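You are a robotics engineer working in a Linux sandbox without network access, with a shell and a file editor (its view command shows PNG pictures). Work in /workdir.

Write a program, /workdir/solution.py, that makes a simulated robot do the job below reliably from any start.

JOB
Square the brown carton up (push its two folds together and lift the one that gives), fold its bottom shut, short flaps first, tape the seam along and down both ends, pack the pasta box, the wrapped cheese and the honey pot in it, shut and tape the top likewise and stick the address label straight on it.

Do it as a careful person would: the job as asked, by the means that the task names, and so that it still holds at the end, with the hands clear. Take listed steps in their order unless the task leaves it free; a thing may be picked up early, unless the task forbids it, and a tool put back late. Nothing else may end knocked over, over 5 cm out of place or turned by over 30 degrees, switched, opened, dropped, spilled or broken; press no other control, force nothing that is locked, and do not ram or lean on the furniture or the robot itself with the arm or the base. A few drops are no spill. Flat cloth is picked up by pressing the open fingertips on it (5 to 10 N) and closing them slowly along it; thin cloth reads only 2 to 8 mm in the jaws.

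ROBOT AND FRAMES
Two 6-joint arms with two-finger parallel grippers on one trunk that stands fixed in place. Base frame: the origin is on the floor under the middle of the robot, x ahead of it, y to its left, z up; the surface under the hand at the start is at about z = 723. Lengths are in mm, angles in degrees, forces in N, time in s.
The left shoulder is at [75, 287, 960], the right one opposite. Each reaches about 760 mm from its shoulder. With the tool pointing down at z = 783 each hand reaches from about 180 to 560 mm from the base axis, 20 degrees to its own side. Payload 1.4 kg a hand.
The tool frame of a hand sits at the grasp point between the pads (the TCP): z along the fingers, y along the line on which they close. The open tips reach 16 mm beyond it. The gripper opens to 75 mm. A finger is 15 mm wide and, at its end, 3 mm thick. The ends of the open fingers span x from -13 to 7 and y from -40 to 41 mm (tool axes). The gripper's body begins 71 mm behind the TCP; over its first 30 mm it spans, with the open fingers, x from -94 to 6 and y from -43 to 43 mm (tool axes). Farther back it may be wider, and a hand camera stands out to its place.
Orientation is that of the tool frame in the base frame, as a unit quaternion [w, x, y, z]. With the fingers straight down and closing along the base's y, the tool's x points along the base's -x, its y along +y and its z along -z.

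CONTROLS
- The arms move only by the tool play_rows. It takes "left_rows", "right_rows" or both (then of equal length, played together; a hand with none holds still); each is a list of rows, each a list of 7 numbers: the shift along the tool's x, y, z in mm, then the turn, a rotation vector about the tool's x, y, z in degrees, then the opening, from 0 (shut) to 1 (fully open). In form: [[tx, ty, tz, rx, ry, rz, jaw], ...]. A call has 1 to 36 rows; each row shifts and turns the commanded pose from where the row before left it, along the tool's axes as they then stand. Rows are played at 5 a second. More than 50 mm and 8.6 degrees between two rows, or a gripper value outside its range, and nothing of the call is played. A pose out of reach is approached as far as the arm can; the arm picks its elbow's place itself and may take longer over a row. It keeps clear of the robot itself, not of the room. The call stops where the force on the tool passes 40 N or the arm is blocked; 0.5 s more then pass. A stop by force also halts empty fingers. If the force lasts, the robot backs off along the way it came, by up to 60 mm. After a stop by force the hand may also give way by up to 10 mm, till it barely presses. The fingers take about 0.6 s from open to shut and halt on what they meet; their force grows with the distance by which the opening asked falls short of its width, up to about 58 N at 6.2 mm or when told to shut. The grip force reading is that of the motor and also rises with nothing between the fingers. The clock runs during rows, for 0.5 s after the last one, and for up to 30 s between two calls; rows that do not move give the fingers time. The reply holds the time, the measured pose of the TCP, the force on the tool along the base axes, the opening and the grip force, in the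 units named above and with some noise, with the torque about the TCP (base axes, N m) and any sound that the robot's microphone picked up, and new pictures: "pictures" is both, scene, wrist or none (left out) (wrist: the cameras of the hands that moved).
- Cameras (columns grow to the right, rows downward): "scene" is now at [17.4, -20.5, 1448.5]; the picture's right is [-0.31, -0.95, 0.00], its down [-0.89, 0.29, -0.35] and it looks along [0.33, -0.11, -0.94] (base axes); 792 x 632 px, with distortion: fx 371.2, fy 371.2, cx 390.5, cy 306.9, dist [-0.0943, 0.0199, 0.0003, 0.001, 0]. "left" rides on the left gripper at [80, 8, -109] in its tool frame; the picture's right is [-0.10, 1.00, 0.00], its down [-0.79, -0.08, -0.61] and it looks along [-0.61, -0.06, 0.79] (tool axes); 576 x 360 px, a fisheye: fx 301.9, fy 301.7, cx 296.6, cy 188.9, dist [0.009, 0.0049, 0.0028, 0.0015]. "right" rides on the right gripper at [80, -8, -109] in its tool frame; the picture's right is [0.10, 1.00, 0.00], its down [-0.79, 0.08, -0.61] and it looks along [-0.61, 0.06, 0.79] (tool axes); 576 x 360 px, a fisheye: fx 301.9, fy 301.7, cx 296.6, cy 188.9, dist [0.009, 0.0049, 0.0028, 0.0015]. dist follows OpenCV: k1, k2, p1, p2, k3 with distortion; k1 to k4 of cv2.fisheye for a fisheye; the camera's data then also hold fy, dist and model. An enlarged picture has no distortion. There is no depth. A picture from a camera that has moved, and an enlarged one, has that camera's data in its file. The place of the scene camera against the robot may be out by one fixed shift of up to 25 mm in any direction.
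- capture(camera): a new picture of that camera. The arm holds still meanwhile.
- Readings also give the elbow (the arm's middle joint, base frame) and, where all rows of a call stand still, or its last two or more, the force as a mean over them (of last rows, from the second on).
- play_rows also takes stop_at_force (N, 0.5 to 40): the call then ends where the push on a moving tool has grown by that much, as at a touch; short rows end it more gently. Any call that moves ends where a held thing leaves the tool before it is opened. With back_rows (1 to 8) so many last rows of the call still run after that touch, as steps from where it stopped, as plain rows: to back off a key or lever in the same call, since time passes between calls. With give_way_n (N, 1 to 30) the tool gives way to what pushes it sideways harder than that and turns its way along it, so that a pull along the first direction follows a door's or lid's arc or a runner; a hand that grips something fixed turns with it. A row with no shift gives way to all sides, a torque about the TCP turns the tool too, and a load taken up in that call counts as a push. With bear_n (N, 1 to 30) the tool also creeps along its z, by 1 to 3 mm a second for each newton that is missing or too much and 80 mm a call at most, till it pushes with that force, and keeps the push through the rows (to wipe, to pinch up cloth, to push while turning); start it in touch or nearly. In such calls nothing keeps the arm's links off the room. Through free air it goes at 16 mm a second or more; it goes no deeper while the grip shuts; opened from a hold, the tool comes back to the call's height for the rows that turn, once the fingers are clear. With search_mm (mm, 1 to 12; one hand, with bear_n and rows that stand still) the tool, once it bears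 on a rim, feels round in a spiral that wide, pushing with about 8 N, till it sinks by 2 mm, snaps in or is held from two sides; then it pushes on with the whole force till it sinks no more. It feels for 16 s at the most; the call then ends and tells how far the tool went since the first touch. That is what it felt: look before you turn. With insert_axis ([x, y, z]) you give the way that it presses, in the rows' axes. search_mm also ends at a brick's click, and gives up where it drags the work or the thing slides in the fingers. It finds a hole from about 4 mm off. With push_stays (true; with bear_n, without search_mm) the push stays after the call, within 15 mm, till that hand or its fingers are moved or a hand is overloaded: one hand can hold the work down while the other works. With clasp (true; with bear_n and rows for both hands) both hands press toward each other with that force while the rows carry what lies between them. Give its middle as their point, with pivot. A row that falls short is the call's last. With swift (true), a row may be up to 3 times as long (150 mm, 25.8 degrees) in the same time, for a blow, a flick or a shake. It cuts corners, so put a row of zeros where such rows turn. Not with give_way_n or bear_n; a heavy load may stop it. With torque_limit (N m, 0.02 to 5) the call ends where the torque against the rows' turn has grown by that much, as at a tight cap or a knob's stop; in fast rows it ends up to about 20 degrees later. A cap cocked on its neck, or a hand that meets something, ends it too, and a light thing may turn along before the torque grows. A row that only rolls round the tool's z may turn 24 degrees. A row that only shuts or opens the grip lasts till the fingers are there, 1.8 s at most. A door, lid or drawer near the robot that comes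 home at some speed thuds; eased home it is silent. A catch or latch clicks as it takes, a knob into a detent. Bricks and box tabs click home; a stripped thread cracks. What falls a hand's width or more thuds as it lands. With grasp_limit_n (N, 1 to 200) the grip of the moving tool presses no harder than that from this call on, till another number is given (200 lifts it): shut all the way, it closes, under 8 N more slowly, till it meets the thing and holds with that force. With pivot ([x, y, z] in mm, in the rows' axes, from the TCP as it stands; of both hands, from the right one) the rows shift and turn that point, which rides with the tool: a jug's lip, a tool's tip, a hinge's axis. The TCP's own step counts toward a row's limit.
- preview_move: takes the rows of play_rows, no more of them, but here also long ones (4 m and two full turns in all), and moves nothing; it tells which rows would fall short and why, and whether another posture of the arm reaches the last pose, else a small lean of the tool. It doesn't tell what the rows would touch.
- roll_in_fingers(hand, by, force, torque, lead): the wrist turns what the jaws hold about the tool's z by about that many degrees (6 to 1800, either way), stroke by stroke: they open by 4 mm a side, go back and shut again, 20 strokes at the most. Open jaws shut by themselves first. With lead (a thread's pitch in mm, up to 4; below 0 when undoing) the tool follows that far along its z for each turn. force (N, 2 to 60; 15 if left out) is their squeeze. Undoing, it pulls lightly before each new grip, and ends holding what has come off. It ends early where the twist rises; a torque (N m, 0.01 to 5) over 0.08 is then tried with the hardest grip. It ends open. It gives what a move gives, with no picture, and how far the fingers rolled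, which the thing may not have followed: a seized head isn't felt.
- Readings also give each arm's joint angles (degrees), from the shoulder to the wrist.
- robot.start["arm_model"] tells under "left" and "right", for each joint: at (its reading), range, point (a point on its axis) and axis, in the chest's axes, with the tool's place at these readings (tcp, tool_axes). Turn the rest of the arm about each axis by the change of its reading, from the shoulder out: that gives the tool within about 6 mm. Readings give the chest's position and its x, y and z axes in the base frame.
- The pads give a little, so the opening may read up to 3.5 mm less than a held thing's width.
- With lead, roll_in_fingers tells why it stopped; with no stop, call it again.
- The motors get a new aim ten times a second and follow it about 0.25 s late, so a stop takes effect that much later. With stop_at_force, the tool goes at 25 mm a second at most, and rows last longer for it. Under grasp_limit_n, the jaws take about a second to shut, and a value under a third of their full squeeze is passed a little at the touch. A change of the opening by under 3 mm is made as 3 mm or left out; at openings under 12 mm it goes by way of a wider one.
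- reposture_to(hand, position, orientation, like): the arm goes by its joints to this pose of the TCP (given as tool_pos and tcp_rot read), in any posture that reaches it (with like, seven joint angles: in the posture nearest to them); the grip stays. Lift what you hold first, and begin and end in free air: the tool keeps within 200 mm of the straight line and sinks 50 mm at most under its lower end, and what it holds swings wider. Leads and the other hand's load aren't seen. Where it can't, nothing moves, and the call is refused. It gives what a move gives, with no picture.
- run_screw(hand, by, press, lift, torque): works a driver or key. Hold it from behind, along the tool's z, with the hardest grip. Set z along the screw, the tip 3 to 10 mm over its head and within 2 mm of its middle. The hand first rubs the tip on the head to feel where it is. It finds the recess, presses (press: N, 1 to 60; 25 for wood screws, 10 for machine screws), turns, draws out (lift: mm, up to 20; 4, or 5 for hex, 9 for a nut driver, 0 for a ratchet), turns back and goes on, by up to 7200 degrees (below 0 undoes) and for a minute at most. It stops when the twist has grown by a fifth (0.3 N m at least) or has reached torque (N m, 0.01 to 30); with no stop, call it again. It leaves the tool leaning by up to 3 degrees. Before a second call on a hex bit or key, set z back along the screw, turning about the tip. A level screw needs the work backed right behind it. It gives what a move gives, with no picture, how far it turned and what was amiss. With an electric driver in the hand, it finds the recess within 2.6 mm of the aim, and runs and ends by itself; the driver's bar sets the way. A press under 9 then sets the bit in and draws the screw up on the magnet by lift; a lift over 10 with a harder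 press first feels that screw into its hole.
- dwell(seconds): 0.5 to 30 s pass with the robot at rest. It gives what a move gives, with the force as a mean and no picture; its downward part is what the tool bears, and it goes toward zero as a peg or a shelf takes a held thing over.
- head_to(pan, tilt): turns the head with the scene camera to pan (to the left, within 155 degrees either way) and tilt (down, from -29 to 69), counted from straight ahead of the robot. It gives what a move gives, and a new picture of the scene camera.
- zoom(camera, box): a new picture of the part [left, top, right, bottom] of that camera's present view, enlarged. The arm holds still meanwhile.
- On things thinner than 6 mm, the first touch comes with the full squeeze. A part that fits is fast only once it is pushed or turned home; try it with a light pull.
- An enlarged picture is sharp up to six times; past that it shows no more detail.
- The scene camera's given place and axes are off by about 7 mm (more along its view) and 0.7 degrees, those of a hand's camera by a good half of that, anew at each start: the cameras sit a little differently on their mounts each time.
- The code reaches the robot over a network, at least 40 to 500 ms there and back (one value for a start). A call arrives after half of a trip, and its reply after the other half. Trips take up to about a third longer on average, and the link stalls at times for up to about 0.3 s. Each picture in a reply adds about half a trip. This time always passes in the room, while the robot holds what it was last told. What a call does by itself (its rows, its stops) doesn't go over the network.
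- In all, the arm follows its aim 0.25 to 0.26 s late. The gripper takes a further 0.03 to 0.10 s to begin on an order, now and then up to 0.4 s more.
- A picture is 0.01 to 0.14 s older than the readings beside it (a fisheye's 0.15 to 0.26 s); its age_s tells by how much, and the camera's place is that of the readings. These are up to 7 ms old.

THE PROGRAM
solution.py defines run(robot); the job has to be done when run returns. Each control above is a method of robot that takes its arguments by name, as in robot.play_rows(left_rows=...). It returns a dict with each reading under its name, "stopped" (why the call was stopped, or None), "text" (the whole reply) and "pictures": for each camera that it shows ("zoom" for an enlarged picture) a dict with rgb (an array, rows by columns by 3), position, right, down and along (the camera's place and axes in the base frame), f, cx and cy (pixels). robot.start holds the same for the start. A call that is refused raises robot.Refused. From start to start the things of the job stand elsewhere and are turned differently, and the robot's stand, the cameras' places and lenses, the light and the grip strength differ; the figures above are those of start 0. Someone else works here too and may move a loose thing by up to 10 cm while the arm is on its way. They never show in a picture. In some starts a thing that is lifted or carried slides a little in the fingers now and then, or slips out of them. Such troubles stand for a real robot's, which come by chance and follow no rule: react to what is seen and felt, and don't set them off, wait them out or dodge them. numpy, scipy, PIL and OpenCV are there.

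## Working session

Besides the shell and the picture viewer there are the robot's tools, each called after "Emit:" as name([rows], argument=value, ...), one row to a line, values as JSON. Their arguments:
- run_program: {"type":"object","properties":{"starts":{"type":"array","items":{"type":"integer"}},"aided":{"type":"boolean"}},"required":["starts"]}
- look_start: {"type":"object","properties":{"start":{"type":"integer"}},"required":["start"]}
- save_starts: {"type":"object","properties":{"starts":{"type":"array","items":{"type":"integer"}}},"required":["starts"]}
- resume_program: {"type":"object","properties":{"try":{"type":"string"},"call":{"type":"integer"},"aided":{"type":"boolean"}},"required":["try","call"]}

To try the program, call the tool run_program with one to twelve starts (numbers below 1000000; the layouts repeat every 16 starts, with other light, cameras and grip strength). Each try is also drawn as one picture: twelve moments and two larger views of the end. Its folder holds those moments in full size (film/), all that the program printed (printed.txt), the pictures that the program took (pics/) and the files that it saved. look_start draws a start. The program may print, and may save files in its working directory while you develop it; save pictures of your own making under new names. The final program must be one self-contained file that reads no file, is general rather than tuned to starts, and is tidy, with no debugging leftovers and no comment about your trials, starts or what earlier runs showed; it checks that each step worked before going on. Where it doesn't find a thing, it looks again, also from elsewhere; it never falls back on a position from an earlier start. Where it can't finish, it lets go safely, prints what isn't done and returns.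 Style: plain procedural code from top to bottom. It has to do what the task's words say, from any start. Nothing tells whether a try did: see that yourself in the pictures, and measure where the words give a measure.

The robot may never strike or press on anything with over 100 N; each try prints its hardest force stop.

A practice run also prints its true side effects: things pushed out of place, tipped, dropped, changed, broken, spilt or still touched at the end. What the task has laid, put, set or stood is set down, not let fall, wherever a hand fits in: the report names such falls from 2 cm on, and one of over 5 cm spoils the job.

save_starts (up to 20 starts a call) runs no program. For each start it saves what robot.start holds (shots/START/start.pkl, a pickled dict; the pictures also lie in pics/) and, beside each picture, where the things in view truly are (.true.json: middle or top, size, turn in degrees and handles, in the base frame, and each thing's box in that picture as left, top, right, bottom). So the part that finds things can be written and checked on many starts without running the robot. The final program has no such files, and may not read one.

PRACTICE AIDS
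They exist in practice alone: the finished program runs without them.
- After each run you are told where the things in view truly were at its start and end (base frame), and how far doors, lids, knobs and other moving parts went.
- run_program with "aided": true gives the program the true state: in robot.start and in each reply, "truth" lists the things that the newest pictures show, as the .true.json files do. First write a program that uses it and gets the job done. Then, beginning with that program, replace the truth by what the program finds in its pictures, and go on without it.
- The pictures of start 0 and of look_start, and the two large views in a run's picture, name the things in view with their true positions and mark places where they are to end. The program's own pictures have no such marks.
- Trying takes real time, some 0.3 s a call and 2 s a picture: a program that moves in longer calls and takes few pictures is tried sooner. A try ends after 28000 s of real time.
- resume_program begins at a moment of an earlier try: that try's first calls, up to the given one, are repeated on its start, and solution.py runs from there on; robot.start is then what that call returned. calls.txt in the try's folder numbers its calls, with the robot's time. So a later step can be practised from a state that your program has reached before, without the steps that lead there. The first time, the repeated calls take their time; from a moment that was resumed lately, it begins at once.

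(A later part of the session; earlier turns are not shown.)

View /workdir/pics/m.png

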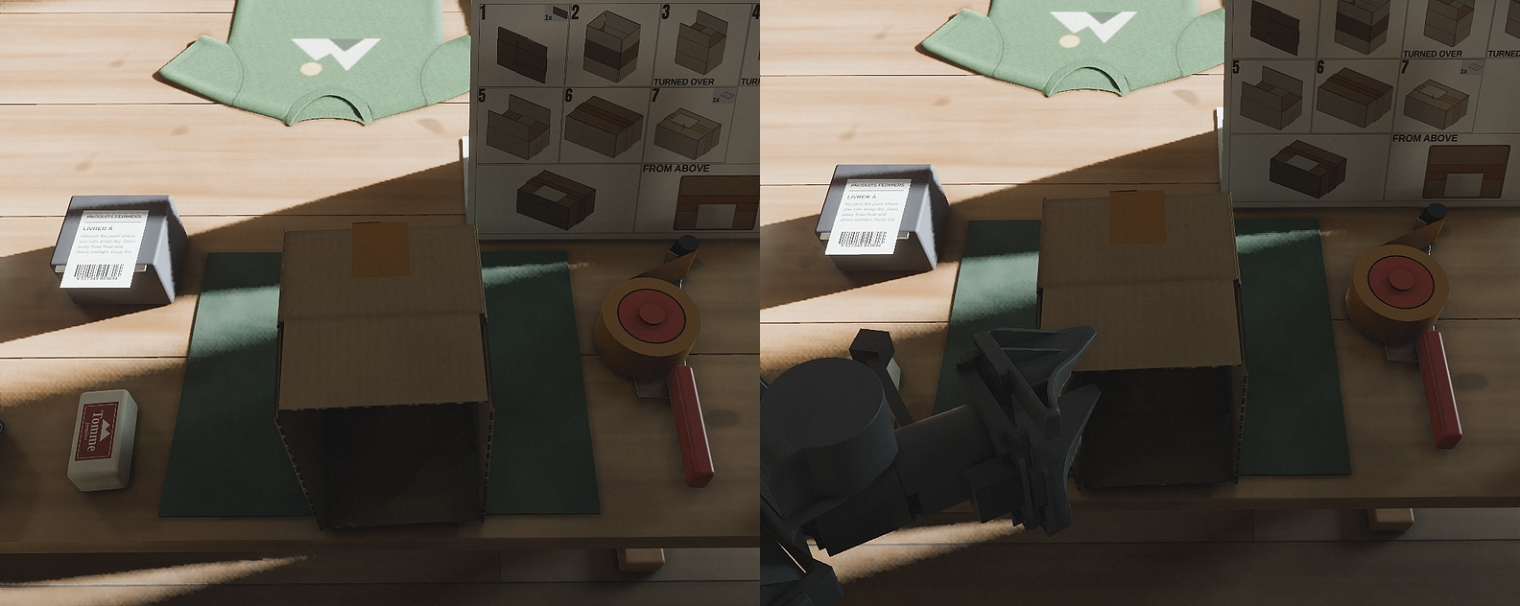

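```bash
cd /workdir && cat src/e_carton.py; cat dev/n20.py
```

```text
# ---------------------------------------------------------------- the carton

LENGTH, WIDTH, HEIGHT, FLAP, BOARD, TAPE = 244.0, 164.0, 102.0, 80.5, 4.0, 48.0
FAR, NEAR, LEFT, RIGHT = range(4)
SHUT, AJAR = vec(92, 92, 90, 90), vec(92, 92, 52, 52)
ON_SIDE, ON_END = np.column_stack([Y, Z, X]), np.column_stack([-Z, Y, X])


def carton_at(place, axes, upper=(0, 0, 0, 0), lower=(0, 0, 0, 0), shear=0.0):
    """A carton that rests on the mat. Its own x runs along the seam and its z along the tube.

    Flaps are listed as far, near (the short ones), left and right; 0 is upright and 90 shut.
    """
    carton = {"middle": vec(*place[:2], 0), "axes": axes, "shear": shear, "upper": vec(*upper), "lower": vec(*lower)}
    lowest = min(middle[2] - np.abs(own[2]) @ half for middle, own, half in boards(carton).values())
    carton["middle"][2] = MAT_Z - lowest
    return carton


def yaw_of(carton):
    """The heading of the seam; of a lying carton, that of the tube."""
    return heading(carton["axes"][:, 2 if is_lying(carton) else 0])


def is_lying(carton):
    return carton["axes"][2, 2] < 0.7


def is_shut(carton):
    return carton["upper"].min() > 85


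def wall(carton, side):
    """A wall's middle, its inward normal, its direction and its half length."""
    along, across, _ = carton["axes"].T
    slant = sin(carton["shear"]) * along + cos(carton["shear"]) * across
    s = 1 if side in (FAR, LEFT) else -1
    if side in (FAR, NEAR):
        normal = cos(carton["shear"]) * along - sin(carton["shear"]) * across
        return carton["middle"] + s * LENGTH / 2 * along, -s * normal, slant, WIDTH / 2
    return carton["middle"] + s * WIDTH / 2 * slant, -s * across, along, LENGTH / 2


def hinge(carton, side, end=1):
    """The middle of a flap's crease; end is 1 for the upper flaps and -1 for the lower."""
    return wall(carton, side)[0] + end * carton["axes"][:, 2] * (HEIGHT / 2 - (4 if side in (FAR, NEAR) else 0))


def boards(carton):
    """The walls and flaps as solids, under (side, 0) and (side, end)."""
    solids, up = {}, carton["axes"][:, 2]
    for side in range(4):
        middle, inward, along, half = wall(carton, side)
        solids[side, 0] = middle, np.column_stack([up, along, inward]), vec(HEIGHT / 2 - (4 if side in (FAR, NEAR) else 0), half, BOARD / 2)
        for end, angle in ((1, carton["upper"][side]), (-1, carton["lower"][side])):
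            out, face = end * up * cos(angle) + inward * sin(angle), inward * cos(angle) - end * up * sin(angle)
            solids[side, end] = (hinge(carton, side, end) + out * FLAP / 2, np.column_stack([out, along, face]),
                                 vec(FLAP / 2, half - 5, BOARD / 2))
    return solids


# Edge points in a board's own axes, as parts of its half sizes, with the axis that each edge runs along.
FLAP_RIM = [(x, y, 0) for x in np.linspace(-0.7, 0.85, 7) for y in (-1, 1)]
FLAP_EDGES = {count: np.array(FLAP_RIM + [(1, y, 1) for y in np.linspace(-0.93, 0.93, count)]) for count in (15, 22)}
CREASE_EDGES = {count: np.array([(-1, y, 1) for y in np.linspace(-0.93, 0.93, count)]) for count in (15, 22)}
CORNER_EDGES = np.array([(x, y * 1.008, 0) for x in np.linspace(-0.85, 0.85, 9) for y in (-1, 1)])


def board_edges(solid, marks):
    middle, axes, half = solid
    return middle + (marks[:, :2] * half[:2]) @ axes[:, :2].T, axes.T[marks[:, 2].astype(int)]


def shut_edges(carton, end):
    """The outline of a shut top or bottom, and the edges of the tape on the top as far as it is laid."""
    a, b, z = (LENGTH + BOARD) / 2, (WIDTH + BOARD) / 2, end * HEIGHT / 2
    edges = [((-a, s * b, z), (a, s * b, z)) for s in (-1, 1)] + [((s * a, -b, z - 3 * end), (s * a, b, z - 3 * end)) for s in (-1, 1)]
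    if end == 1:
        edges += [((7 - a, s * 28, z + 2), (7 - a, s * 78, z + 2)) for s in (-1, 1)]
        edges += [((WORLD["laid"], s * TAPE / 2, z + 2.5), (a, s * TAPE / 2, z + 2.5)) for s in (-1, 1) if WORLD["laid"] < a]
    axes = np.column_stack([carton["axes"][:, 0], wall(carton, FAR)[2], carton["axes"][:, 2]])
    points, tangents = lines(edges, 10)
    return carton["middle"] + points @ axes.T, tangents @ axes.T


def carton_edges(carton, bent):
    """Edge points, tangents and solids of the carton. Only the creases listed as bent show as edges."""
    solids, shut = boards(carton), [end for end in (-1, 1) if ("shut", end) in bent]
    edges = [shut_edges(carton, end) for end in shut]
    for (side, end), solid in solids.items():
        count = 15 if side in (FAR, NEAR) else 22
        if end and end not in shut:
            edges += [board_edges(solid, FLAP_EDGES[count])] + [board_edges(solid, CREASE_EDGES[count])] * ((side, end) in bent)
        if not end and side in (LEFT, RIGHT):
            edges.append(board_edges(solid, CORNER_EDGES))
    return np.vstack([e[0] for e in edges]), np.vstack([e[1] for e in edges]), list(solids.values())


def bent_creases(carton):
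    ends = {1: carton["upper"], -1: carton["lower"]}
    return ([(side, end) for end in ends for side in range(4) if abs(ends[end][side]) > 25]
            + [("shut", end) for end in ends if ends[end].min() > 85])


def varied(carton, x, y, yaw=0, shear=0, upper=0):
    return carton_at(vec(x, y), turn(Z * yaw) @ carton["axes"], carton["upper"] + upper, carton["lower"], carton["shear"] + shear)


def moved(carton, place, axes):
    """The carton at another place, turned by the given axes."""
    return carton_at(place, axes @ carton["axes"], carton["upper"], carton["lower"], carton["shear"])


def best_flap_angle(picture, maps, carton, side, usual, leeway):
    """The angle at which an upper flap's edges are seen best; seen edge on, they cannot be told from its crease."""
    marks, scores = FLAP_EDGES[15 if side in (FAR, NEAR) else 22], {}
    for angle in np.arange(usual - 2.5 * leeway, usual + 2.5 * leeway, 2.0):
        upper = carton["upper"].copy()
        upper[side] = angle
        solids = boards({**carton, "upper": upper})
        points, tangents = board_edges(solids[side, 1], marks)
        seen = in_view(picture, points, solids.values())
        clear = pixel_values(picture, maps, direction_of(normals_in(picture, points, tangents)[1]), points)
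        middle, axes, _ = solids[side, 1]
        facing = min(1, 0.3 + 3 * abs(unit(middle - picture["eye"]) @ axes[:, 2]))
        scores[angle] = facing * (clear[seen] - 0.3).sum() - 0.7 * ((angle - usual) / leeway) ** 2
    return max(scores, key=scores.get)


def locate_carton(picture, guess, reach=30, swing=10, shear=0.3, flaps=4):
    """Fits the carton to a picture, from a guess; the other arguments tell how far that may be off."""
    flaps, bent, found = np.broadcast_to(flaps, 4) + 0.1, bent_creases(guess), []
    maps = edge_maps(picture, 2)
    yaws = np.arange(-(swing // 2.5), swing // 2.5 + 1) * 2.5
    for spot in search(picture, lambda *v: carton_edges(varied(guess, *v), bent), guess["middle"], reach, yaws, max(5, reach / 24), count=2):
        values = vec(*spot, 0, 0, 0, 0, 0)
        for spread in (vec(5, 5, 2, shear, *np.minimum(flaps, 8)), vec(2, 2, 1, min(shear, 2), *np.minimum(flaps, 3))):
            result = fit(picture, lambda v: carton_edges(varied(guess, *v[:4], v[4:]), bent), values, spread, 60)
            values = result["values"]
            carton = varied(guess, *values[:4], values[4:])
            for side in np.flatnonzero((flaps > 5) & (spread[0] > 2)):
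                carton["upper"][side] = best_flap_angle(picture, maps, carton, side, guess["upper"][side], flaps[side])
                values[4 + side] = carton["upper"][side] - guess["upper"][side]
        found.append({**carton, "share": result["share"], "count": result["count"]})
    return max(found, key=lambda carton: carton["share"])


exec(open('/workdir/dev/new.py').read())
def load(f):
    d=pickle.load(open(f,'rb')); run=os.path.dirname(f)
    # the zoom that belongs to it: same focal length and centre
    for z in sorted(glob.glob(run+'/pics/*zoom.png')):
        c=json.load(open(z[:-4]+'.json'))
        if abs(c['f']-d['picture']['focal'][0])<1e-3 and abs(c['cx']-d['picture']['centre'][0])<1e-3 and abs(c['cy']-d['picture']['centre'][1])<1e-3: last=z
    parked(); p=picture_from(raw(last)); d['picture']={**p,**d['picture']}; return d
def tc(d):
    TR=d['truth']; P=[vec(*TR[f'{k} {e} flap']['pivot']) for k in('front','back') for e in('bottom','top')]
    return np.mean(P,0),wrapped(heading(vec(*TR['front bottom flap']['axis'])),180)
def met(pic,e,size=700):
    pts,tan,sol=e; seen=in_view(pic,pts,sol); px,nm=normals_in(pic,pts[seen],tan[seen]); o,cl=edge_peaks(pic,px,nm,4,3); w=(cl*np.exp(-.5*(o/1.3)**2)).max(1)
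    lo,hi=px.min(0)-20,px.max(0)+20; c=(lo+hi)/2; s=size/(hi-lo).max()
    im=cv2.warpAffine(rgb_of(pic),np.array([[s,0,size/2-s*c[0]],[0,s,size/2-s*c[1]]]),(size,size),flags=cv2.INTER_CUBIC)
    for (u,v),x in zip((px-c)*s+size/2,w): cv2.circle(im,(int(u*8),int(v*8)),14,(int(255*(1-x)),int(255*x),0),-1,cv2.LINE_AA,3)
    return im
if __name__=='__main__':
    ims=[]
    for f in sys.argv[1:]:
        d=load('/workdir/runs/'+f); c=d['found']; print(f,c['middle'],yaw_of(c),c['share'],tc(d))
        ims.append(met(d['picture'],carton_edges(c,bent_creases(c))))
    sheet(ims,2)
```

```bash
cd /workdir && cat src/c_seeing.py
```

```text
# ---------------------------------------------------------------- pictures

def picture_from(data, hand=None):
    """A picture with its camera set where it truly is, its slopes, and the parts of the robot in its way."""
    eye, axes = vec(*data["position"]), np.column_stack([data["right"], data["down"], data["along"]])
    light = np.log(cv2.GaussianBlur(data["rgb"].astype(np.float32), (0, 0), 1.1) + 12)
    channels = np.dstack([light.mean(2), 2.5 * (light[..., 0] - light[..., 1]), 2 * (light[..., 1] - light[..., 2])])
    balls = {h: body_balls(h, read_joints(h), read_gap(h), loaded=False) for h in SIDE}
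    picture = {"light": light, "slopes": [cv2.Sobel(channels, cv2.CV_32F, 1 - k, k, scale=1 / 8) for k in (0, 1)],
               "size": vec(*light.shape[1::-1]), "focal": vec(data["f"], data.get("fy", data["f"])),
               "centre": vec(data["cx"], data["cy"]), "dist": data.get("dist"), "fisheye": data.get("model") == "fisheye"}
    if hand is None:
        picture.update(eye=WORLD["scene"][0] @ eye + WORLD["scene"][1], axes=WORLD["scene"][0] @ axes)
    else:
        place, tool = read_pose(hand)
        picture.update(hand=hand, joints=read_joints(hand), mount=(tool.T @ (eye - place), tool.T @ axes))
        picture["eye"], picture["axes"] = hand_camera(picture, ARM[hand]["errors"])
        balls[hand] = balls[hand][3:]
    return {**picture, "robot": np.vstack(list(balls.values()))}


def hand_camera(picture, errors):
    """Place and axes of a hand's camera; the last six errors are those of its mount."""
    place, tool = true_pose(picture["hand"], picture["joints"], errors)
    return place + tool @ (picture["mount"][0] + errors[11:14]), tool @ turn(errors[14:17]) @ picture["mount"][1]


def project(picture, points):
    seen = (points - picture["eye"]) @ picture["axes"]
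    flat, k = seen[..., :2], picture["dist"]
    if picture["fisheye"]:
        radius = norm(flat)[..., None] + 1e-9
        angle = np.arctan2(radius, seen[..., 2:])
        flat = flat / radius * angle * np.polyval([*k[::-1], 1], angle ** 2)
    else:
        flat = flat / np.maximum(seen[..., 2:], 1)
        if k is not None and len(k):
            flat = flat * np.polyval([k[1], k[0], 1], (flat ** 2).sum(-1, keepdims=True))
    return picture["centre"] + picture["focal"] * flat


def scene_picture(place, half):
    """An enlarged picture from the scene camera that reaches `half` mm to either side of a place."""
    whole = WORLD["view"]
    reach = np.minimum(half * whole["focal"][0] / ((place - whole["eye"]) @ whole["axes"][:, 2]), whole["size"] / 2 - 1)
    middle = np.clip(project(whole, place), reach, whole["size"] - reach)
    box = [int(v) for v in (*(middle - reach), *(middle + reach))]
    return picture_from(call("zoom", camera="scene", box=box)["pictures"]["zoom"])


def hand_picture(hand):
    return picture_from(call("capture", camera=hand)["pictures"][hand], hand)


def in_view(picture, points, solids):
    """Which points are in the picture, and behind neither the solids nor the robot."""
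    pixels, rays = project(picture, points), points - picture["eye"]
    seen = (pixels > 3).all(1) & (pixels < picture["size"] - 4).all(1) & (rays @ picture["axes"][:, 2] > 10)
    for middle, axes, half in solids:
        start, step, half = (picture["eye"] - middle) @ axes, rays @ axes + 1e-9, np.maximum(half - 0.8, 0.05)
        a, b = (-half - start) / step, (half - start) / step
        enter, leave = np.minimum(a, b).max(1), np.maximum(a, b).min(1)
        seen &= (enter >= leave) | (enter > 1 - 2 / norm(rays)) | (leave < 0)
    to_balls, length = picture["robot"][:, :3] - picture["eye"], norm(rays)[:, None]
    along = rays / length @ to_balls.T
    nearest = np.clip(along, 0, length)
    return seen & ((to_balls ** 2).sum(1) - 2 * nearest * along + nearest ** 2 > (picture["robot"][:, 3] + 3) ** 2).all(1)


def normals_in(picture, points, tangents):
    """The pixels of edge points, and the edges' normals there."""
    pixels = project(picture, points)
    run = project(picture, points + tangents) - pixels
    return pixels, run[:, ::-1] * (1, -1) / (norm(run)[:, None] + 1e-9)


def clearness(slope):
    slope = np.maximum(slope, 0)
    return slope ** 2 / (slope ** 2 + 0.02 ** 2)


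def edge_peaks(picture, pixels, normals, reach, count):
    """Offsets (px) and clearness of the clearest edges along the normals through the pixels."""
    steps, tangents = np.arange(-reach - 1, reach + 2), normals[:, ::-1] * (-1, 1)
    spots = pixels[:, None] + normals[:, None] * steps[:, None]
    gx, gy = (np.mean([cv2.remap(slope, (spots + side * tangents[:, None]).astype(np.float32), None, cv2.INTER_LINEAR)
                       for side in (-3, 0, 3)], 0) for slope in picture["slopes"])
    across, along = (norm(gx * d[:, 0, None, None] + gy * d[:, 1, None, None]) for d in (normals, tangents))
    before, here, after = across[:, :-2], across[:, 1:-1], across[:, 2:]
    height = np.where((here > before) & (here >= after), here - 1.5 * along[:, 1:-1], 0)
    offset = np.clip(steps[1:-1] + 0.5 * (before - after) / np.minimum(before - 2 * here + after, -1e-9), -reach, reach)
    best = np.argsort(-height, 1)[:, :count]
    return np.take_along_axis(offset, best, 1), clearness(np.take_along_axis(height, best, 1))


def fit(picture, model, guess, spread, tries=150):
    """Finds the values, within about `spread` of the guess, that lay a model's edges on those in the picture.

    model(values) gives edge points, their tangents and the solids that may hide them. The result holds
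    the values, their covariance, the count of points in view and the share of these that met an edge.
    """
    dice, eye = np.random.default_rng(0), np.eye(len(guess))
    found = np.zeros(len(guess))
    for stage, (widest, starts) in enumerate(((70, tries), (25, tries // 2), (6, 8), (4, 8))):
        values = guess + found * spread
        points, tangents, solids = model(values)
        seen = in_view(picture, points, solids)
        if seen.sum() < 8:
            return {"values": values, "covariance": np.diag(spread ** 2), "count": 0, "share": 0.0}
        pixels, normals = normals_in(picture, points[seen], tangents[seen])
        gain = np.column_stack([((project(picture, model(values + 0.01 * spread * e)[0][seen]) - pixels) * normals).sum(1)
                                for e in eye]) / 0.01
        reach = int(np.clip(2.2 * np.percentile(norm(gain), 75), 4, widest))
        offsets, clear = edge_peaks(picture, pixels, normals, reach, 7 if stage < 2 else 3)
        squares = (gain[:, :, None] * gain[:, None, :]).reshape(len(gain), -1)
        trials = dice.normal(size=(starts, len(guess)))
        trials *= (1, dice.random(trials.shape) < 0.3, 0.05, 0.03)[stage]
        trials[0] = 0
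        for blur in ((7, 7, 5, 5, 3.5, 3.5, 2.5, 2.5, 1.8, 1.8), (4, 3, 2.5, 2.5, 1.8, 1.8), (2.5, 1.8, 1.3, 1.3, 1.3))[min(stage, 2)]:
            weights = clear * np.exp(-0.5 * ((offsets - (trials @ gain.T)[..., None]) / blur) ** 2)
            targets, weights = offsets[np.arange(len(gain)), weights.argmax(2)], weights.max(2)
            best = (weights.sum(1) - ((trials + found) ** 2).sum(1)).argmax()
            firmness = (weights @ squares).reshape(-1, *eye.shape) / blur ** 2 + 2 * eye
            trials = np.linalg.solve(firmness, ((weights * targets) @ gain / blur ** 2 - 2 * found)[..., None])[..., 0]
        found = found + trials[best]
    return {"values": guess + found * spread, "covariance": np.linalg.inv(firmness[best]) * np.outer(spread, spread),
            "count": int(seen.sum()), "share": float(weights[best].mean())}


def edge_maps(picture, slack):
    """For eight directions, how clear an edge runs that way within `slack` pixels of each pixel."""
    gx, gy = picture["slopes"]
    xx, xy, yy = (cv2.blur((a * b).sum(2), (3, 3)) for a, b in ((gx, gx), (gx, gy), (gy, gy)))
    maps = []
    for angle in np.arange(8) * 22.5:
        across = np.maximum(xx * cos(angle) ** 2 + xy * sin(2 * angle) + yy * sin(angle) ** 2, 0)
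        clear = clearness(np.sqrt(across) - 2.5 * np.sqrt(np.maximum(xx + yy - across, 0))).astype(np.float32)
        maps.append(cv2.GaussianBlur(cv2.dilate(clear, np.ones((slack + 1,) * 2)), (0, 0), 0.4 * slack + 0.3))
    return np.array(maps)


def direction_of(normals):
    return np.round(heading(normals.T) / 22.5).astype(int) % 8


def pixel_values(picture, layers, layer, points):
    """The values of the given layers at the points' pixels; NaN outside the picture."""
    pixels = project(picture, points) + 0.5
    inside = ((pixels > 0) & (pixels < picture["size"])).all(-1)
    pixels = (pixels * inside[..., None]).astype(int)
    return np.where(inside, layers[layer, pixels[..., 1], pixels[..., 0]], np.nan)


def mean_seen(values, unseen):
    return np.nan_to_num(values, nan=unseen).mean(-1)


def colour_contrast(picture, colour, inside, outside):
    """How far, from 0 to 1, the points inside have more of a colour than those outside."""
    layer = (picture["light"] @ colour)[None]
    more = pixel_values(picture, layer, 0, inside) - pixel_values(picture, layer, 0, outside)
    return mean_seen(np.clip(more, -0.5, 1), 0)


def redness(picture, points):
    return pixel_values(picture, (picture["light"] @ (X - Y))[None], 0, points)


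def search(picture, model, middle, reach, yaws, step, paint=None, count=4):
    """The places and turns, within `reach` of the middle, at which a model suits the picture best.

    model(x, y, yaw) gives edges as for fit, and paint(x, y, yaw) what colour_contrast takes.
    """
    xs, ys = (np.arange(-(r // step), r // step + 1) * step for r in np.broadcast_to(reach, 2))
    shifts = np.array([(x, y, 0) for x in xs for y in ys], float)[:, None]
    maps = edge_maps(picture, int(step * picture["focal"][0] / norm(vec(*middle[:2], MAT_Z) - picture["eye"])) + 1)
    scores = []
    for yaw in yaws:
        points, tangents, solids = model(*middle[:2], yaw)
        seen = in_view({**picture, "robot": picture["robot"][:0], "centre": picture["centre"] + 5e3,
                        "size": picture["size"] + 1e4}, points, solids)
        points, tangents = points[seen], tangents[seen]
        direction = direction_of(normals_in(picture, points, tangents)[1])
        scores.append(mean_seen(pixel_values(picture, maps, direction, points + shifts), 0.1))
        if paint:
            colour, inside, outside = paint(*middle[:2], yaw)
            scores[-1] += 0.4 * colour_contrast(picture, colour, inside + shifts, outside + shifts)
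    scores, spots = np.array(scores), []
    for _ in range(count):
        k, i = np.unravel_index(scores.argmax(), scores.shape)
        spots.append(vec(*(middle[:2] + shifts[i, 0, :2]), yaws[k]))
        scores[np.ix_(np.abs(np.array(yaws) - yaws[k]) < 12, norm(shifts[:, 0] - shifts[i, 0]) < 3.5 * step)] = -9
    return spots


# ---------------------------------------------------------------- shapes

def lines(ends, spacing=9):
    """Points and tangents spread along lines."""
    points, tangents = [], []
    for a, b in np.array(ends, float):
        count = max(1, round(norm(b - a) / spacing))
        points += [a + (b - a) * (k + 0.5) / count for k in range(count)]
        tangents += [unit(b - a)] * count
    return np.array(points), np.array(tangents)


def rectangle(a, b, z, x=0):
    corners = [(x - a, -b, z), (x + a, -b, z), (x + a, b, z), (x - a, b, z)]
    return list(zip(corners, corners[1:] + corners[:1]))


def circle(x, y, z, radius, count=24):
    corners = [(x + radius * cos(a), y + radius * sin(a), z) for a in np.arange(count) * 360 / count]
    return list(zip(corners, corners[1:] + corners[:1]))


def post(x, y, low, high, radius):
    """Solids that together come close to an upright cylinder."""
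    return [(vec(x, y, (low + high) / 2), turn(Z * a), vec(0.96 * radius, 0.28 * radius, (high - low) / 2)) for a in range(0, 180, 30)]


def cuboid(a, b, height):
    return rectangle(a, b, 0) + rectangle(a, b, height) + [((x, y, 0), (x, y, height)) for x in (-a, a) for y in (-b, b)]


def shape(edges, solids, colour, inside, outside, spacing=9):
    return {"edges": lines(edges, spacing), "solids": solids, "colour": vec(*colour),
            "inside": np.array(inside, float), "outside": np.array(outside, float)}


def ring(a, b, z, x=0, y=0):
    """Twelve points round a rectangle."""
    return [(x + a * i, y + b * j, z) for i in (-1, -0.33, 0.33, 1) for j in (-1, -0.33, 0.33, 1) if max(abs(i), abs(j)) == 1]


def flat_carton_edges():
    edges = [((-50, -202, 10), (50, -202, 10)), ((-50, 202, 5), (50, 202, 5))]
    for s in (-1, 1):
        edges += [((s * 133.3, -197, 13), (s * 133.3, 37, 13)), ((s * 129.3, 44, 12), (s * 129.3, 198, 7.5)),
                  ((s * 53, -198, 13), (s * 130, -198, 13)), ((s * 50, 199, 7), (s * 126, 199, 7)),
                  ((s * 55, 37, 13), (s * 130, 37, 13)), ((s * 52, 43, 12), (s * 126, 43, 12))]
    return edges


ROLL, ROLLER, ROLLER_RADIUS = vec(129, 27, 29), vec(235, -34, 29), 12.0
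SHAPES = {
    "mat": shape(rectangle(175, 225, 0), [], (-4, 4, 0), ring(165, 215, 0), ring(185, 235, 0), 10),
    "flat carton": shape(flat_carton_edges(), [block((-137, -208, -2), (137, 208, 5))], (4, -4, 0),
                         ring(120, 190, 12), ring(145, 215, 0), 10),
    "pasta box": shape(cuboid(55, 26, 60), [block((-55, -26, 0), (55, 26, 60))], (-1.3, 0, 1.3),
                       ring(44, 17, 60), ring(85, 65, 30), 6),
    "wrapped cheese": shape(rectangle(33, 18, 40) + rectangle(48.5, 23.5, 38.5), [block((-47, -22, 0), (47, 22, 38))],
                            (1.7, -1.7, 0), ring(24, 13, 40), ring(42, 21.5, 40), 6),
    "honey pot": shape(circle(0, 0, 63, 25) + circle(0, 0, 53, 25) + circle(0, 0, 2, 25), post(0, 0, 0, 63, 25),
                       (1, 1, -2), ring(13, 13, 63)[::2] + ring(13, 13, 25)[::2], ring(55, 55, 30), 6),
    "tape gun": shape(circle(*ROLL[:2], 56, 37.5) + circle(*ROLL[:2], 56, 54) + circle(*ROLL[:2], 59, 14.5, 10)
                      + circle(*ROLLER[:2], 56, ROLLER_RADIUS, 10)
                      + [((-58, y, z), (60, y, z)) for y, z in ((-10, 43), (9.3, 15))],
                      [block((-61, -9, 16), (65, 9, 42)), block((200, -44, 3), (246, -5, 54))] + post(*ROLL[:2], 0, 55, 54),
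                      (2.5, -2.5, 0), ring(19, 19, 55, *ROLL[:2])[::2] + ring(50, 4, 44)[::2],
                      ring(50, 50, 55, *ROLL[:2])[::2] + ring(70, 45, 29)[::2]),
    "label": shape(rectangle(57, 38, 75) + rectangle(59, 60, 74, 26)[:3],
                   [block((-33, -60, 0), (85, 60, 73)), block((-57, -38, 72), (-30, 38, 74))], (0.4, 0.4, 0.4), ring(36, 34, 75, 17), ring(45, 50, 75, 27), 7),
    "stuck label": shape(rectangle(57, 38, 0), [], (0, 0, 1.8), ring(52, 34, 0), ring(66, 43, 0), 6),
}


def placed(name, place, axes):
    """The edge points, tangents and solids of a thing at a pose."""
    points, tangents = SHAPES[name]["edges"]
    solids = [(place + axes @ middle, axes @ own, half) for middle, own, half in SHAPES[name]["solids"]]
    return place + points @ axes.T, tangents @ axes.T, solids


def painted(name, place, axes):
    return SHAPES[name]["colour"], *(place + SHAPES[name][part] @ axes.T for part in ("inside", "outside"))


def likeness(thing):
    return thing["share"] * min(1, thing["count"] / 30) + 0.5 * thing["colour"]


def locate(picture, name, middle, reach, yaws, step=5, floor=TABLE_Z, behind=()):
    """Looks for a thing that stands near the middle; gives its place, its turn and how well it fits."""
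    def pose(x, y, yaw):
        return vec(x, y, floor), turn(Z * yaw)

    def model(*values):
        points, tangents, solids = placed(name, *pose(*values))
        return points, tangents, solids + list(behind)

    found = []
    for spot in search(picture, lambda *v: placed(name, *pose(*v)), middle, reach, yaws, step, lambda *v: painted(name, *pose(*v))):
        result = fit(picture, lambda v: model(*v), spot, vec(step, step, 4 if len(yaws) > 1 else 0.5), 40)
        place, axes = pose(*result["values"])
        found.append({"place": place, "axes": axes, "yaw": result["values"][2], "solids": placed(name, place, axes)[2],
                      "share": result["share"], "count": result["count"],
                      "colour": float(colour_contrast(picture, *painted(name, place, axes)))})
    return max(found, key=likeness)
```

```bash
cd /workdir && cat dev/new.py | head -50; python3 dev/n20.py 109_start72/d291_carton.pkl 109_start72/d298_carton.pkl; ls pics | head -5; grep -h "carton #" runs/10[479]*/log.txt | grep -E "\[92\. 92\. 90\. 90\.\].*84[0-9]\.\] yaw" | cut -c1-130 | head -60
```

```text
"offline: loads the new sources"
import glob,json,pickle,sys,time,os
for _f in sorted(glob.glob('/workdir/src/[a-y]_*.py')): exec(compile(open(_f).read(),_f,'exec'))
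np.set_printoptions(precision=1,suppress=True,linewidth=220)
def raw(f):
    c=json.load(open(f[:-4]+'.json')); c['rgb']=cv2.imread(f)[:,:,::-1].copy(); return c
def blank():
    for h in SIDE: ARM[h].update(errors=np.zeros(17),trim=np.zeros(6),load=None)
    WORLD['scene']=(np.eye(3),np.zeros(3))
def set_reading(**poses):
    r=LINK['reading']=LINK['reading'] or {}
    for h,(p,R,g) in poses.items():
        x,y,z,w=Rotation.from_matrix(R).as_quat(); r.update({h+'_tool_pos':list(p),h+'_tcp_rot':[w,x,y,z],h+'_finger_gap':g})
def parked(): set_reading(**{h:(vec(330,520*s,1010),pointing(h,10,yaw=35*s),75) for h,s in SIDE.items()})
def rgb_of(pic): return (255*(np.clip(np.exp(pic['light'])-12,0,255)/255)**0.7).astype(np.uint8)
def overlay(pic,pts,solids=(),size=400,pad=30,mark=True):
    seen=in_view(pic,pts,solids); uv=project(pic,pts); ok=uv[seen] if seen.sum()>3 else uv; lo,hi=ok.min(0)-pad,ok.max(0)+pad; c=(lo+hi)/2; s=size/(hi-lo).max()
    im=cv2.warpAffine(rgb_of(pic),np.array([[s,0,size/2-s*c[0]],[0,s,size/2-s*c[1]]]),(size,size),flags=cv2.INTER_AREA)
    for u,v in (uv[seen]-c)*s+size/2:
        if mark: cv2.circle(im,(int(u*8),int(v*8)),8,(255,255,0),-1,cv2.LINE_AA,3)
    return im
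def sheet(ims,cols=4,labels=None):
    for i,l in enumerate(labels or []): cv2.putText(ims[i],str(l),(3,13),0,0.45,(0,255,255))
    ims=list(ims)+[ims[0]*0]*(-len(ims)%cols)
    cv2.imwrite('/workdir/pics/m.png',np.vstack([np.hstack(ims[i:i+cols]) for i in range(0,len(ims),cols)])[:,:,::-1])
MATS={0:(360,-115),1:(410,-65),2:(510,35),3:(510,85),4:(410,-65),5:(410,-15),6:(410,-15),7:(410,-15),8:(510,35),9:(510,85),10:(460,-15),11:(410,85),12:(510,-15),13:(460,-15),14:(410,-15),15:(410,35)}
def layout(st): return pickle.load(open(f'/workdir/runs/06{4+st//8}_start{st}/D.pkl','rb'))['truth']
def true_flat(TR):
    g=lambda k:vec(*TR[k]['pivot']); yaw=heading(g('back top flap')+g('back bottom flap')-g('left top flap')-g('left bottom flap'))+90; v=turn(Z*yaw)@Y
    C=((g('back top flap')+g('back bottom flap'))/2+vec(*TR['back wall']['centre']))/2+v*80; D=((g('left top flap')+g('left bottom flap'))/2+vec(*TR['left wall']['centre']))/2-v*120
    return vec(*((C+D)/2)[:2],MAT_Z),yaw
blank()
NAMES={'pasta box':'pasta box','wrapped cheese':'wrapped cheese','honey pot':'honey pot','tape gun':'red tape gun','label':'address label'}
def true_things(TR):
    o={}
    for n,t in NAMES.items():
        e=TR[t]; P=vec(*(e['handles'][0] if 'gun' in n else e['centre'])[:2],720); yaw=e['yaw']+(90 if n=='label' else 0); A=turn(Z*yaw)
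        o[n]=dict(place=P,axes=A,yaw=yaw,solids=placed(n,P,A)[2],share=0.8,colour=0.8,count=99)
    return o
109_start72/d291_carton.pkl [469.7  21.9 851.4] 2.5849443101816445 0.5067492443905062 (array([451. ,  20.2, 847. ]), np.float64(-90.0))
109_start72/d298_carton.pkl [436.8 105.  850.5] -66.52442240054548 0.5930742108055161 (array([454.8,  87.2, 847. ]), np.float64(-90.0))
lay.png
m.png
mont.png
  carton #657 [515. -25. 850.] yaw -3 sh -0 [92. 92. 90. 90.] 0.61 0.61 c1.00 | [513. -22. 846.] yaw -90 wall 90 B 104 102 91 91 T
  carton #286 [517.  17. 849.] yaw -1 sh -0 [92. 92. 90. 90.] 0.70 0.70 c1.00 | [515.  15. 846.] yaw 0 wall 90 B 101 101 91 91 T 1
  carton #324 [496. -32. 849.] yaw 9 sh 1 [92. 92. 90. 90.] 0.43 0.45 c1.00 | [485. -31. 847.] yaw -90 wall 91 B 98 99 91 90 T 1 0
  carton #320 [520.  26. 848.] yaw 2 sh -0 [92. 92. 90. 90.] 0.65 0.65 c1.00 | [526.  20. 847.] yaw -90 wall 91 B 99 101 91 91 T 1
  carton #287 [480.  26. 850.] yaw -21 sh -1 [92. 92. 90. 90.] 0.28 0.52 c1.00 | [470.  28. 847.] yaw 63 wall 91 B 96 101 91 90 T 
  carton #290 [511.   4. 849.] yaw -1 sh 1 [92. 92. 90. 90.] 0.51 0.51 c1.00 | [510.  15. 846.] yaw -90 wall 88 B 98 98 90 90 T -0
  carton #316 [511.  32. 849.] yaw 2 sh 0 [92. 92. 90. 90.] 0.61 0.61 c1.00 | [510.  37. 847.] yaw -90 wall 91 B 98 102 91 91 T 1 
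  carton #335 [509.   0. 848.] yaw 1 sh 1 [92. 92. 90. 90.] 0.51 0.51 c1.00 | [510.  10. 846.] yaw -90 wall 88 B 97 96 90 90 T -0 
  carton #319 [476. -10. 848.] yaw 16 sh -0 [92. 92. 90. 90.] 0.44 0.45 c1.00 | [473.  -3. 846.] yaw -76 wall 88 B 97 94 90 90 T 1
  carton #294 [460.  26. 850.] yaw 1 sh 0 [92. 92. 90. 90.] 0.67 0.67 c1.00 | [456.  28. 847.] yaw 0 wall 90 B 100 102 91 91 T -0 
  carton #627 [490. -34. 850.] yaw 7 sh 1 [92. 92. 90. 90.] 0.44 0.51 c1.00 | [486. -33. 847.] yaw -90 wall 91 B 96 100 91 90 T 1 
  carton #304 [516.  13. 849.] yaw -2 sh -0 [92. 92. 90. 90.] 0.65 0.65 c1.00 | [514.  10. 846.] yaw 0 wall 90 B 100 99 91 91 T -0
  carton #310 [499.  26. 848.] yaw -9 sh 1 [92. 92. 90. 90.] 0.54 0.54 c1.00 | [498.  30. 846.] yaw -90 wall 92 B 97 98 90 90 T 1 
  carton #331 [510. -26. 849.] yaw -1 sh -0 [92. 92. 90. 90.] 0.54 0.54 c1.00 | [503. -27. 847.] yaw -90 wall 91 B 97 99 91 90 T 0
  carton #336 [515.  22. 852.] yaw 3 sh -2 [92. 92. 90. 90.] 0.61 0.61 c1.00 | [514.  27. 847.] yaw -90 wall 90 B 98 100 91 91 T 0
  carton #306 [515.  31. 848.] yaw 3 sh -0 [92. 92. 90. 90.] 0.56 0.56 c1.00 | [512.  33. 847.] yaw -90 wall 92 B 96 99 91 90 T 1 
  carton #309 [514.  13. 849.] yaw -0 sh -1 [92. 92. 90. 90.] 0.62 0.62 c1.00 | [520.  10. 847.] yaw 0 wall 90 B 100 100 91 91 T 1
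  carton #287 [512.  31. 851.] yaw 4 sh -2 [92. 92. 90. 90.] 0.62 0.62 c1.00 | [504.  36. 847.] yaw -90 wall 91 B 98 102 91 91 T -
  carton #294 [510.  28. 849.] yaw 1 sh -1 [92. 92. 90. 90.] 0.66 0.66 c1.00 | [517.  32. 847.] yaw -90 wall 90 B 98 101 91 91 T -
  carton #304 [496.   5. 848.] yaw 7 sh 0 [92. 92. 90. 90.] 0.55 0.55 c1.00 | [494.  11. 846.] yaw -76 wall 88 B 98 96 90 90 T 0 0
  carton #300 [510.  18. 850.] yaw 1 sh -1 [92. 92. 90. 90.] 0.67 0.67 c1.00 | [513.  21. 847.] yaw -90 wall 91 B 98 102 91 91 T 0
  carton #289 [511.  15. 848.] yaw 0 sh 1 [92. 92. 90. 90.] 0.59 0.59 c1.00 | [506.  16. 847.] yaw -90 wall 90 B 100 103 91 91 T 0
  carton #340 [509. -18. 853.] yaw 2 sh -2 [92. 92. 90. 90.] 0.54 0.54 c1.00 | [512. -20. 847.] yaw -90 wall 91 B 98 100 91 91 T 1
  carton #316 [517. -21. 849.] yaw 4 sh -1 [92. 92. 90. 90.] 0.61 0.61 c1.00 | [508. -20. 847.] yaw -90 wall 91 B 97 98 91 91 T 1 
  carton #329 [490.   4. 852.] yaw 9 sh 2 [92. 92. 90. 90.] 0.58 0.58 c1.00 | [494.   4. 846.] yaw -90 wall 89 B 100 96 91 90 T 0 
  carton #353 [502.  15. 849.] yaw 2 sh 1 [92. 92. 90. 90.] 0.59 0.59 c1.00 | [504.  26. 846.] yaw -90 wall 88 B 98 98 90 90 T 0 0
  carton #303 [494. -13. 849.] yaw -11 sh -0 [92. 92. 90. 90.] 0.55 0.55 c1.00 | [484. -16. 846.] yaw 76 wall 92 B 99 97 90 90 T 0
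  carton #312 [517.  27. 849.] yaw -1 sh -0 [92. 92. 90. 90.] 0.50 0.50 c1.00 | [516.  34. 846.] yaw -90 wall 88 B 98 95 90 90 T -
  carton #291 [470.  22. 851.] yaw 3 sh -2 [92. 92. 90. 90.] 0.51 0.51 c1.00 | [451.  20. 847.] yaw -90 wall 91 B 97 98 91 90 T -0
  carton #291 [509.   8. 849.] yaw -2 sh 1 [92. 92. 90. 90.] 0.55 0.55 c1.00 | [516.  15. 846.] yaw -90 wall 88 B 98 97 90 90 T -0
  carton #308 [493.  20. 850.] yaw 10 sh -1 [92. 92. 90. 90.] 0.60 0.60 c1.00 | [494.  20. 847.] yaw -90 wall 90 B 99 102 91 91 T 
  carton #296 [510.  15. 850.] yaw -1 sh 1 [92. 92. 90. 90.] 0.49 0.50 c1.00 | [516.  24. 846.] yaw -90 wall 88 B 99 98 90 90 T 0 
  carton #302 [511.  12. 850.] yaw -1 sh 1 [92. 92. 90. 90.] 0.51 0.51 c1.00 | [516.  19. 846.] yaw -90 wall 89 B 100 96 91 90 T -
  carton #302 [510.  22. 850.] yaw 0 sh -1 [92. 92. 90. 90.] 0.56 0.56 c1.00 | [510.  20. 847.] yaw -90 wall 91 B 97 100 91 91 T -
```

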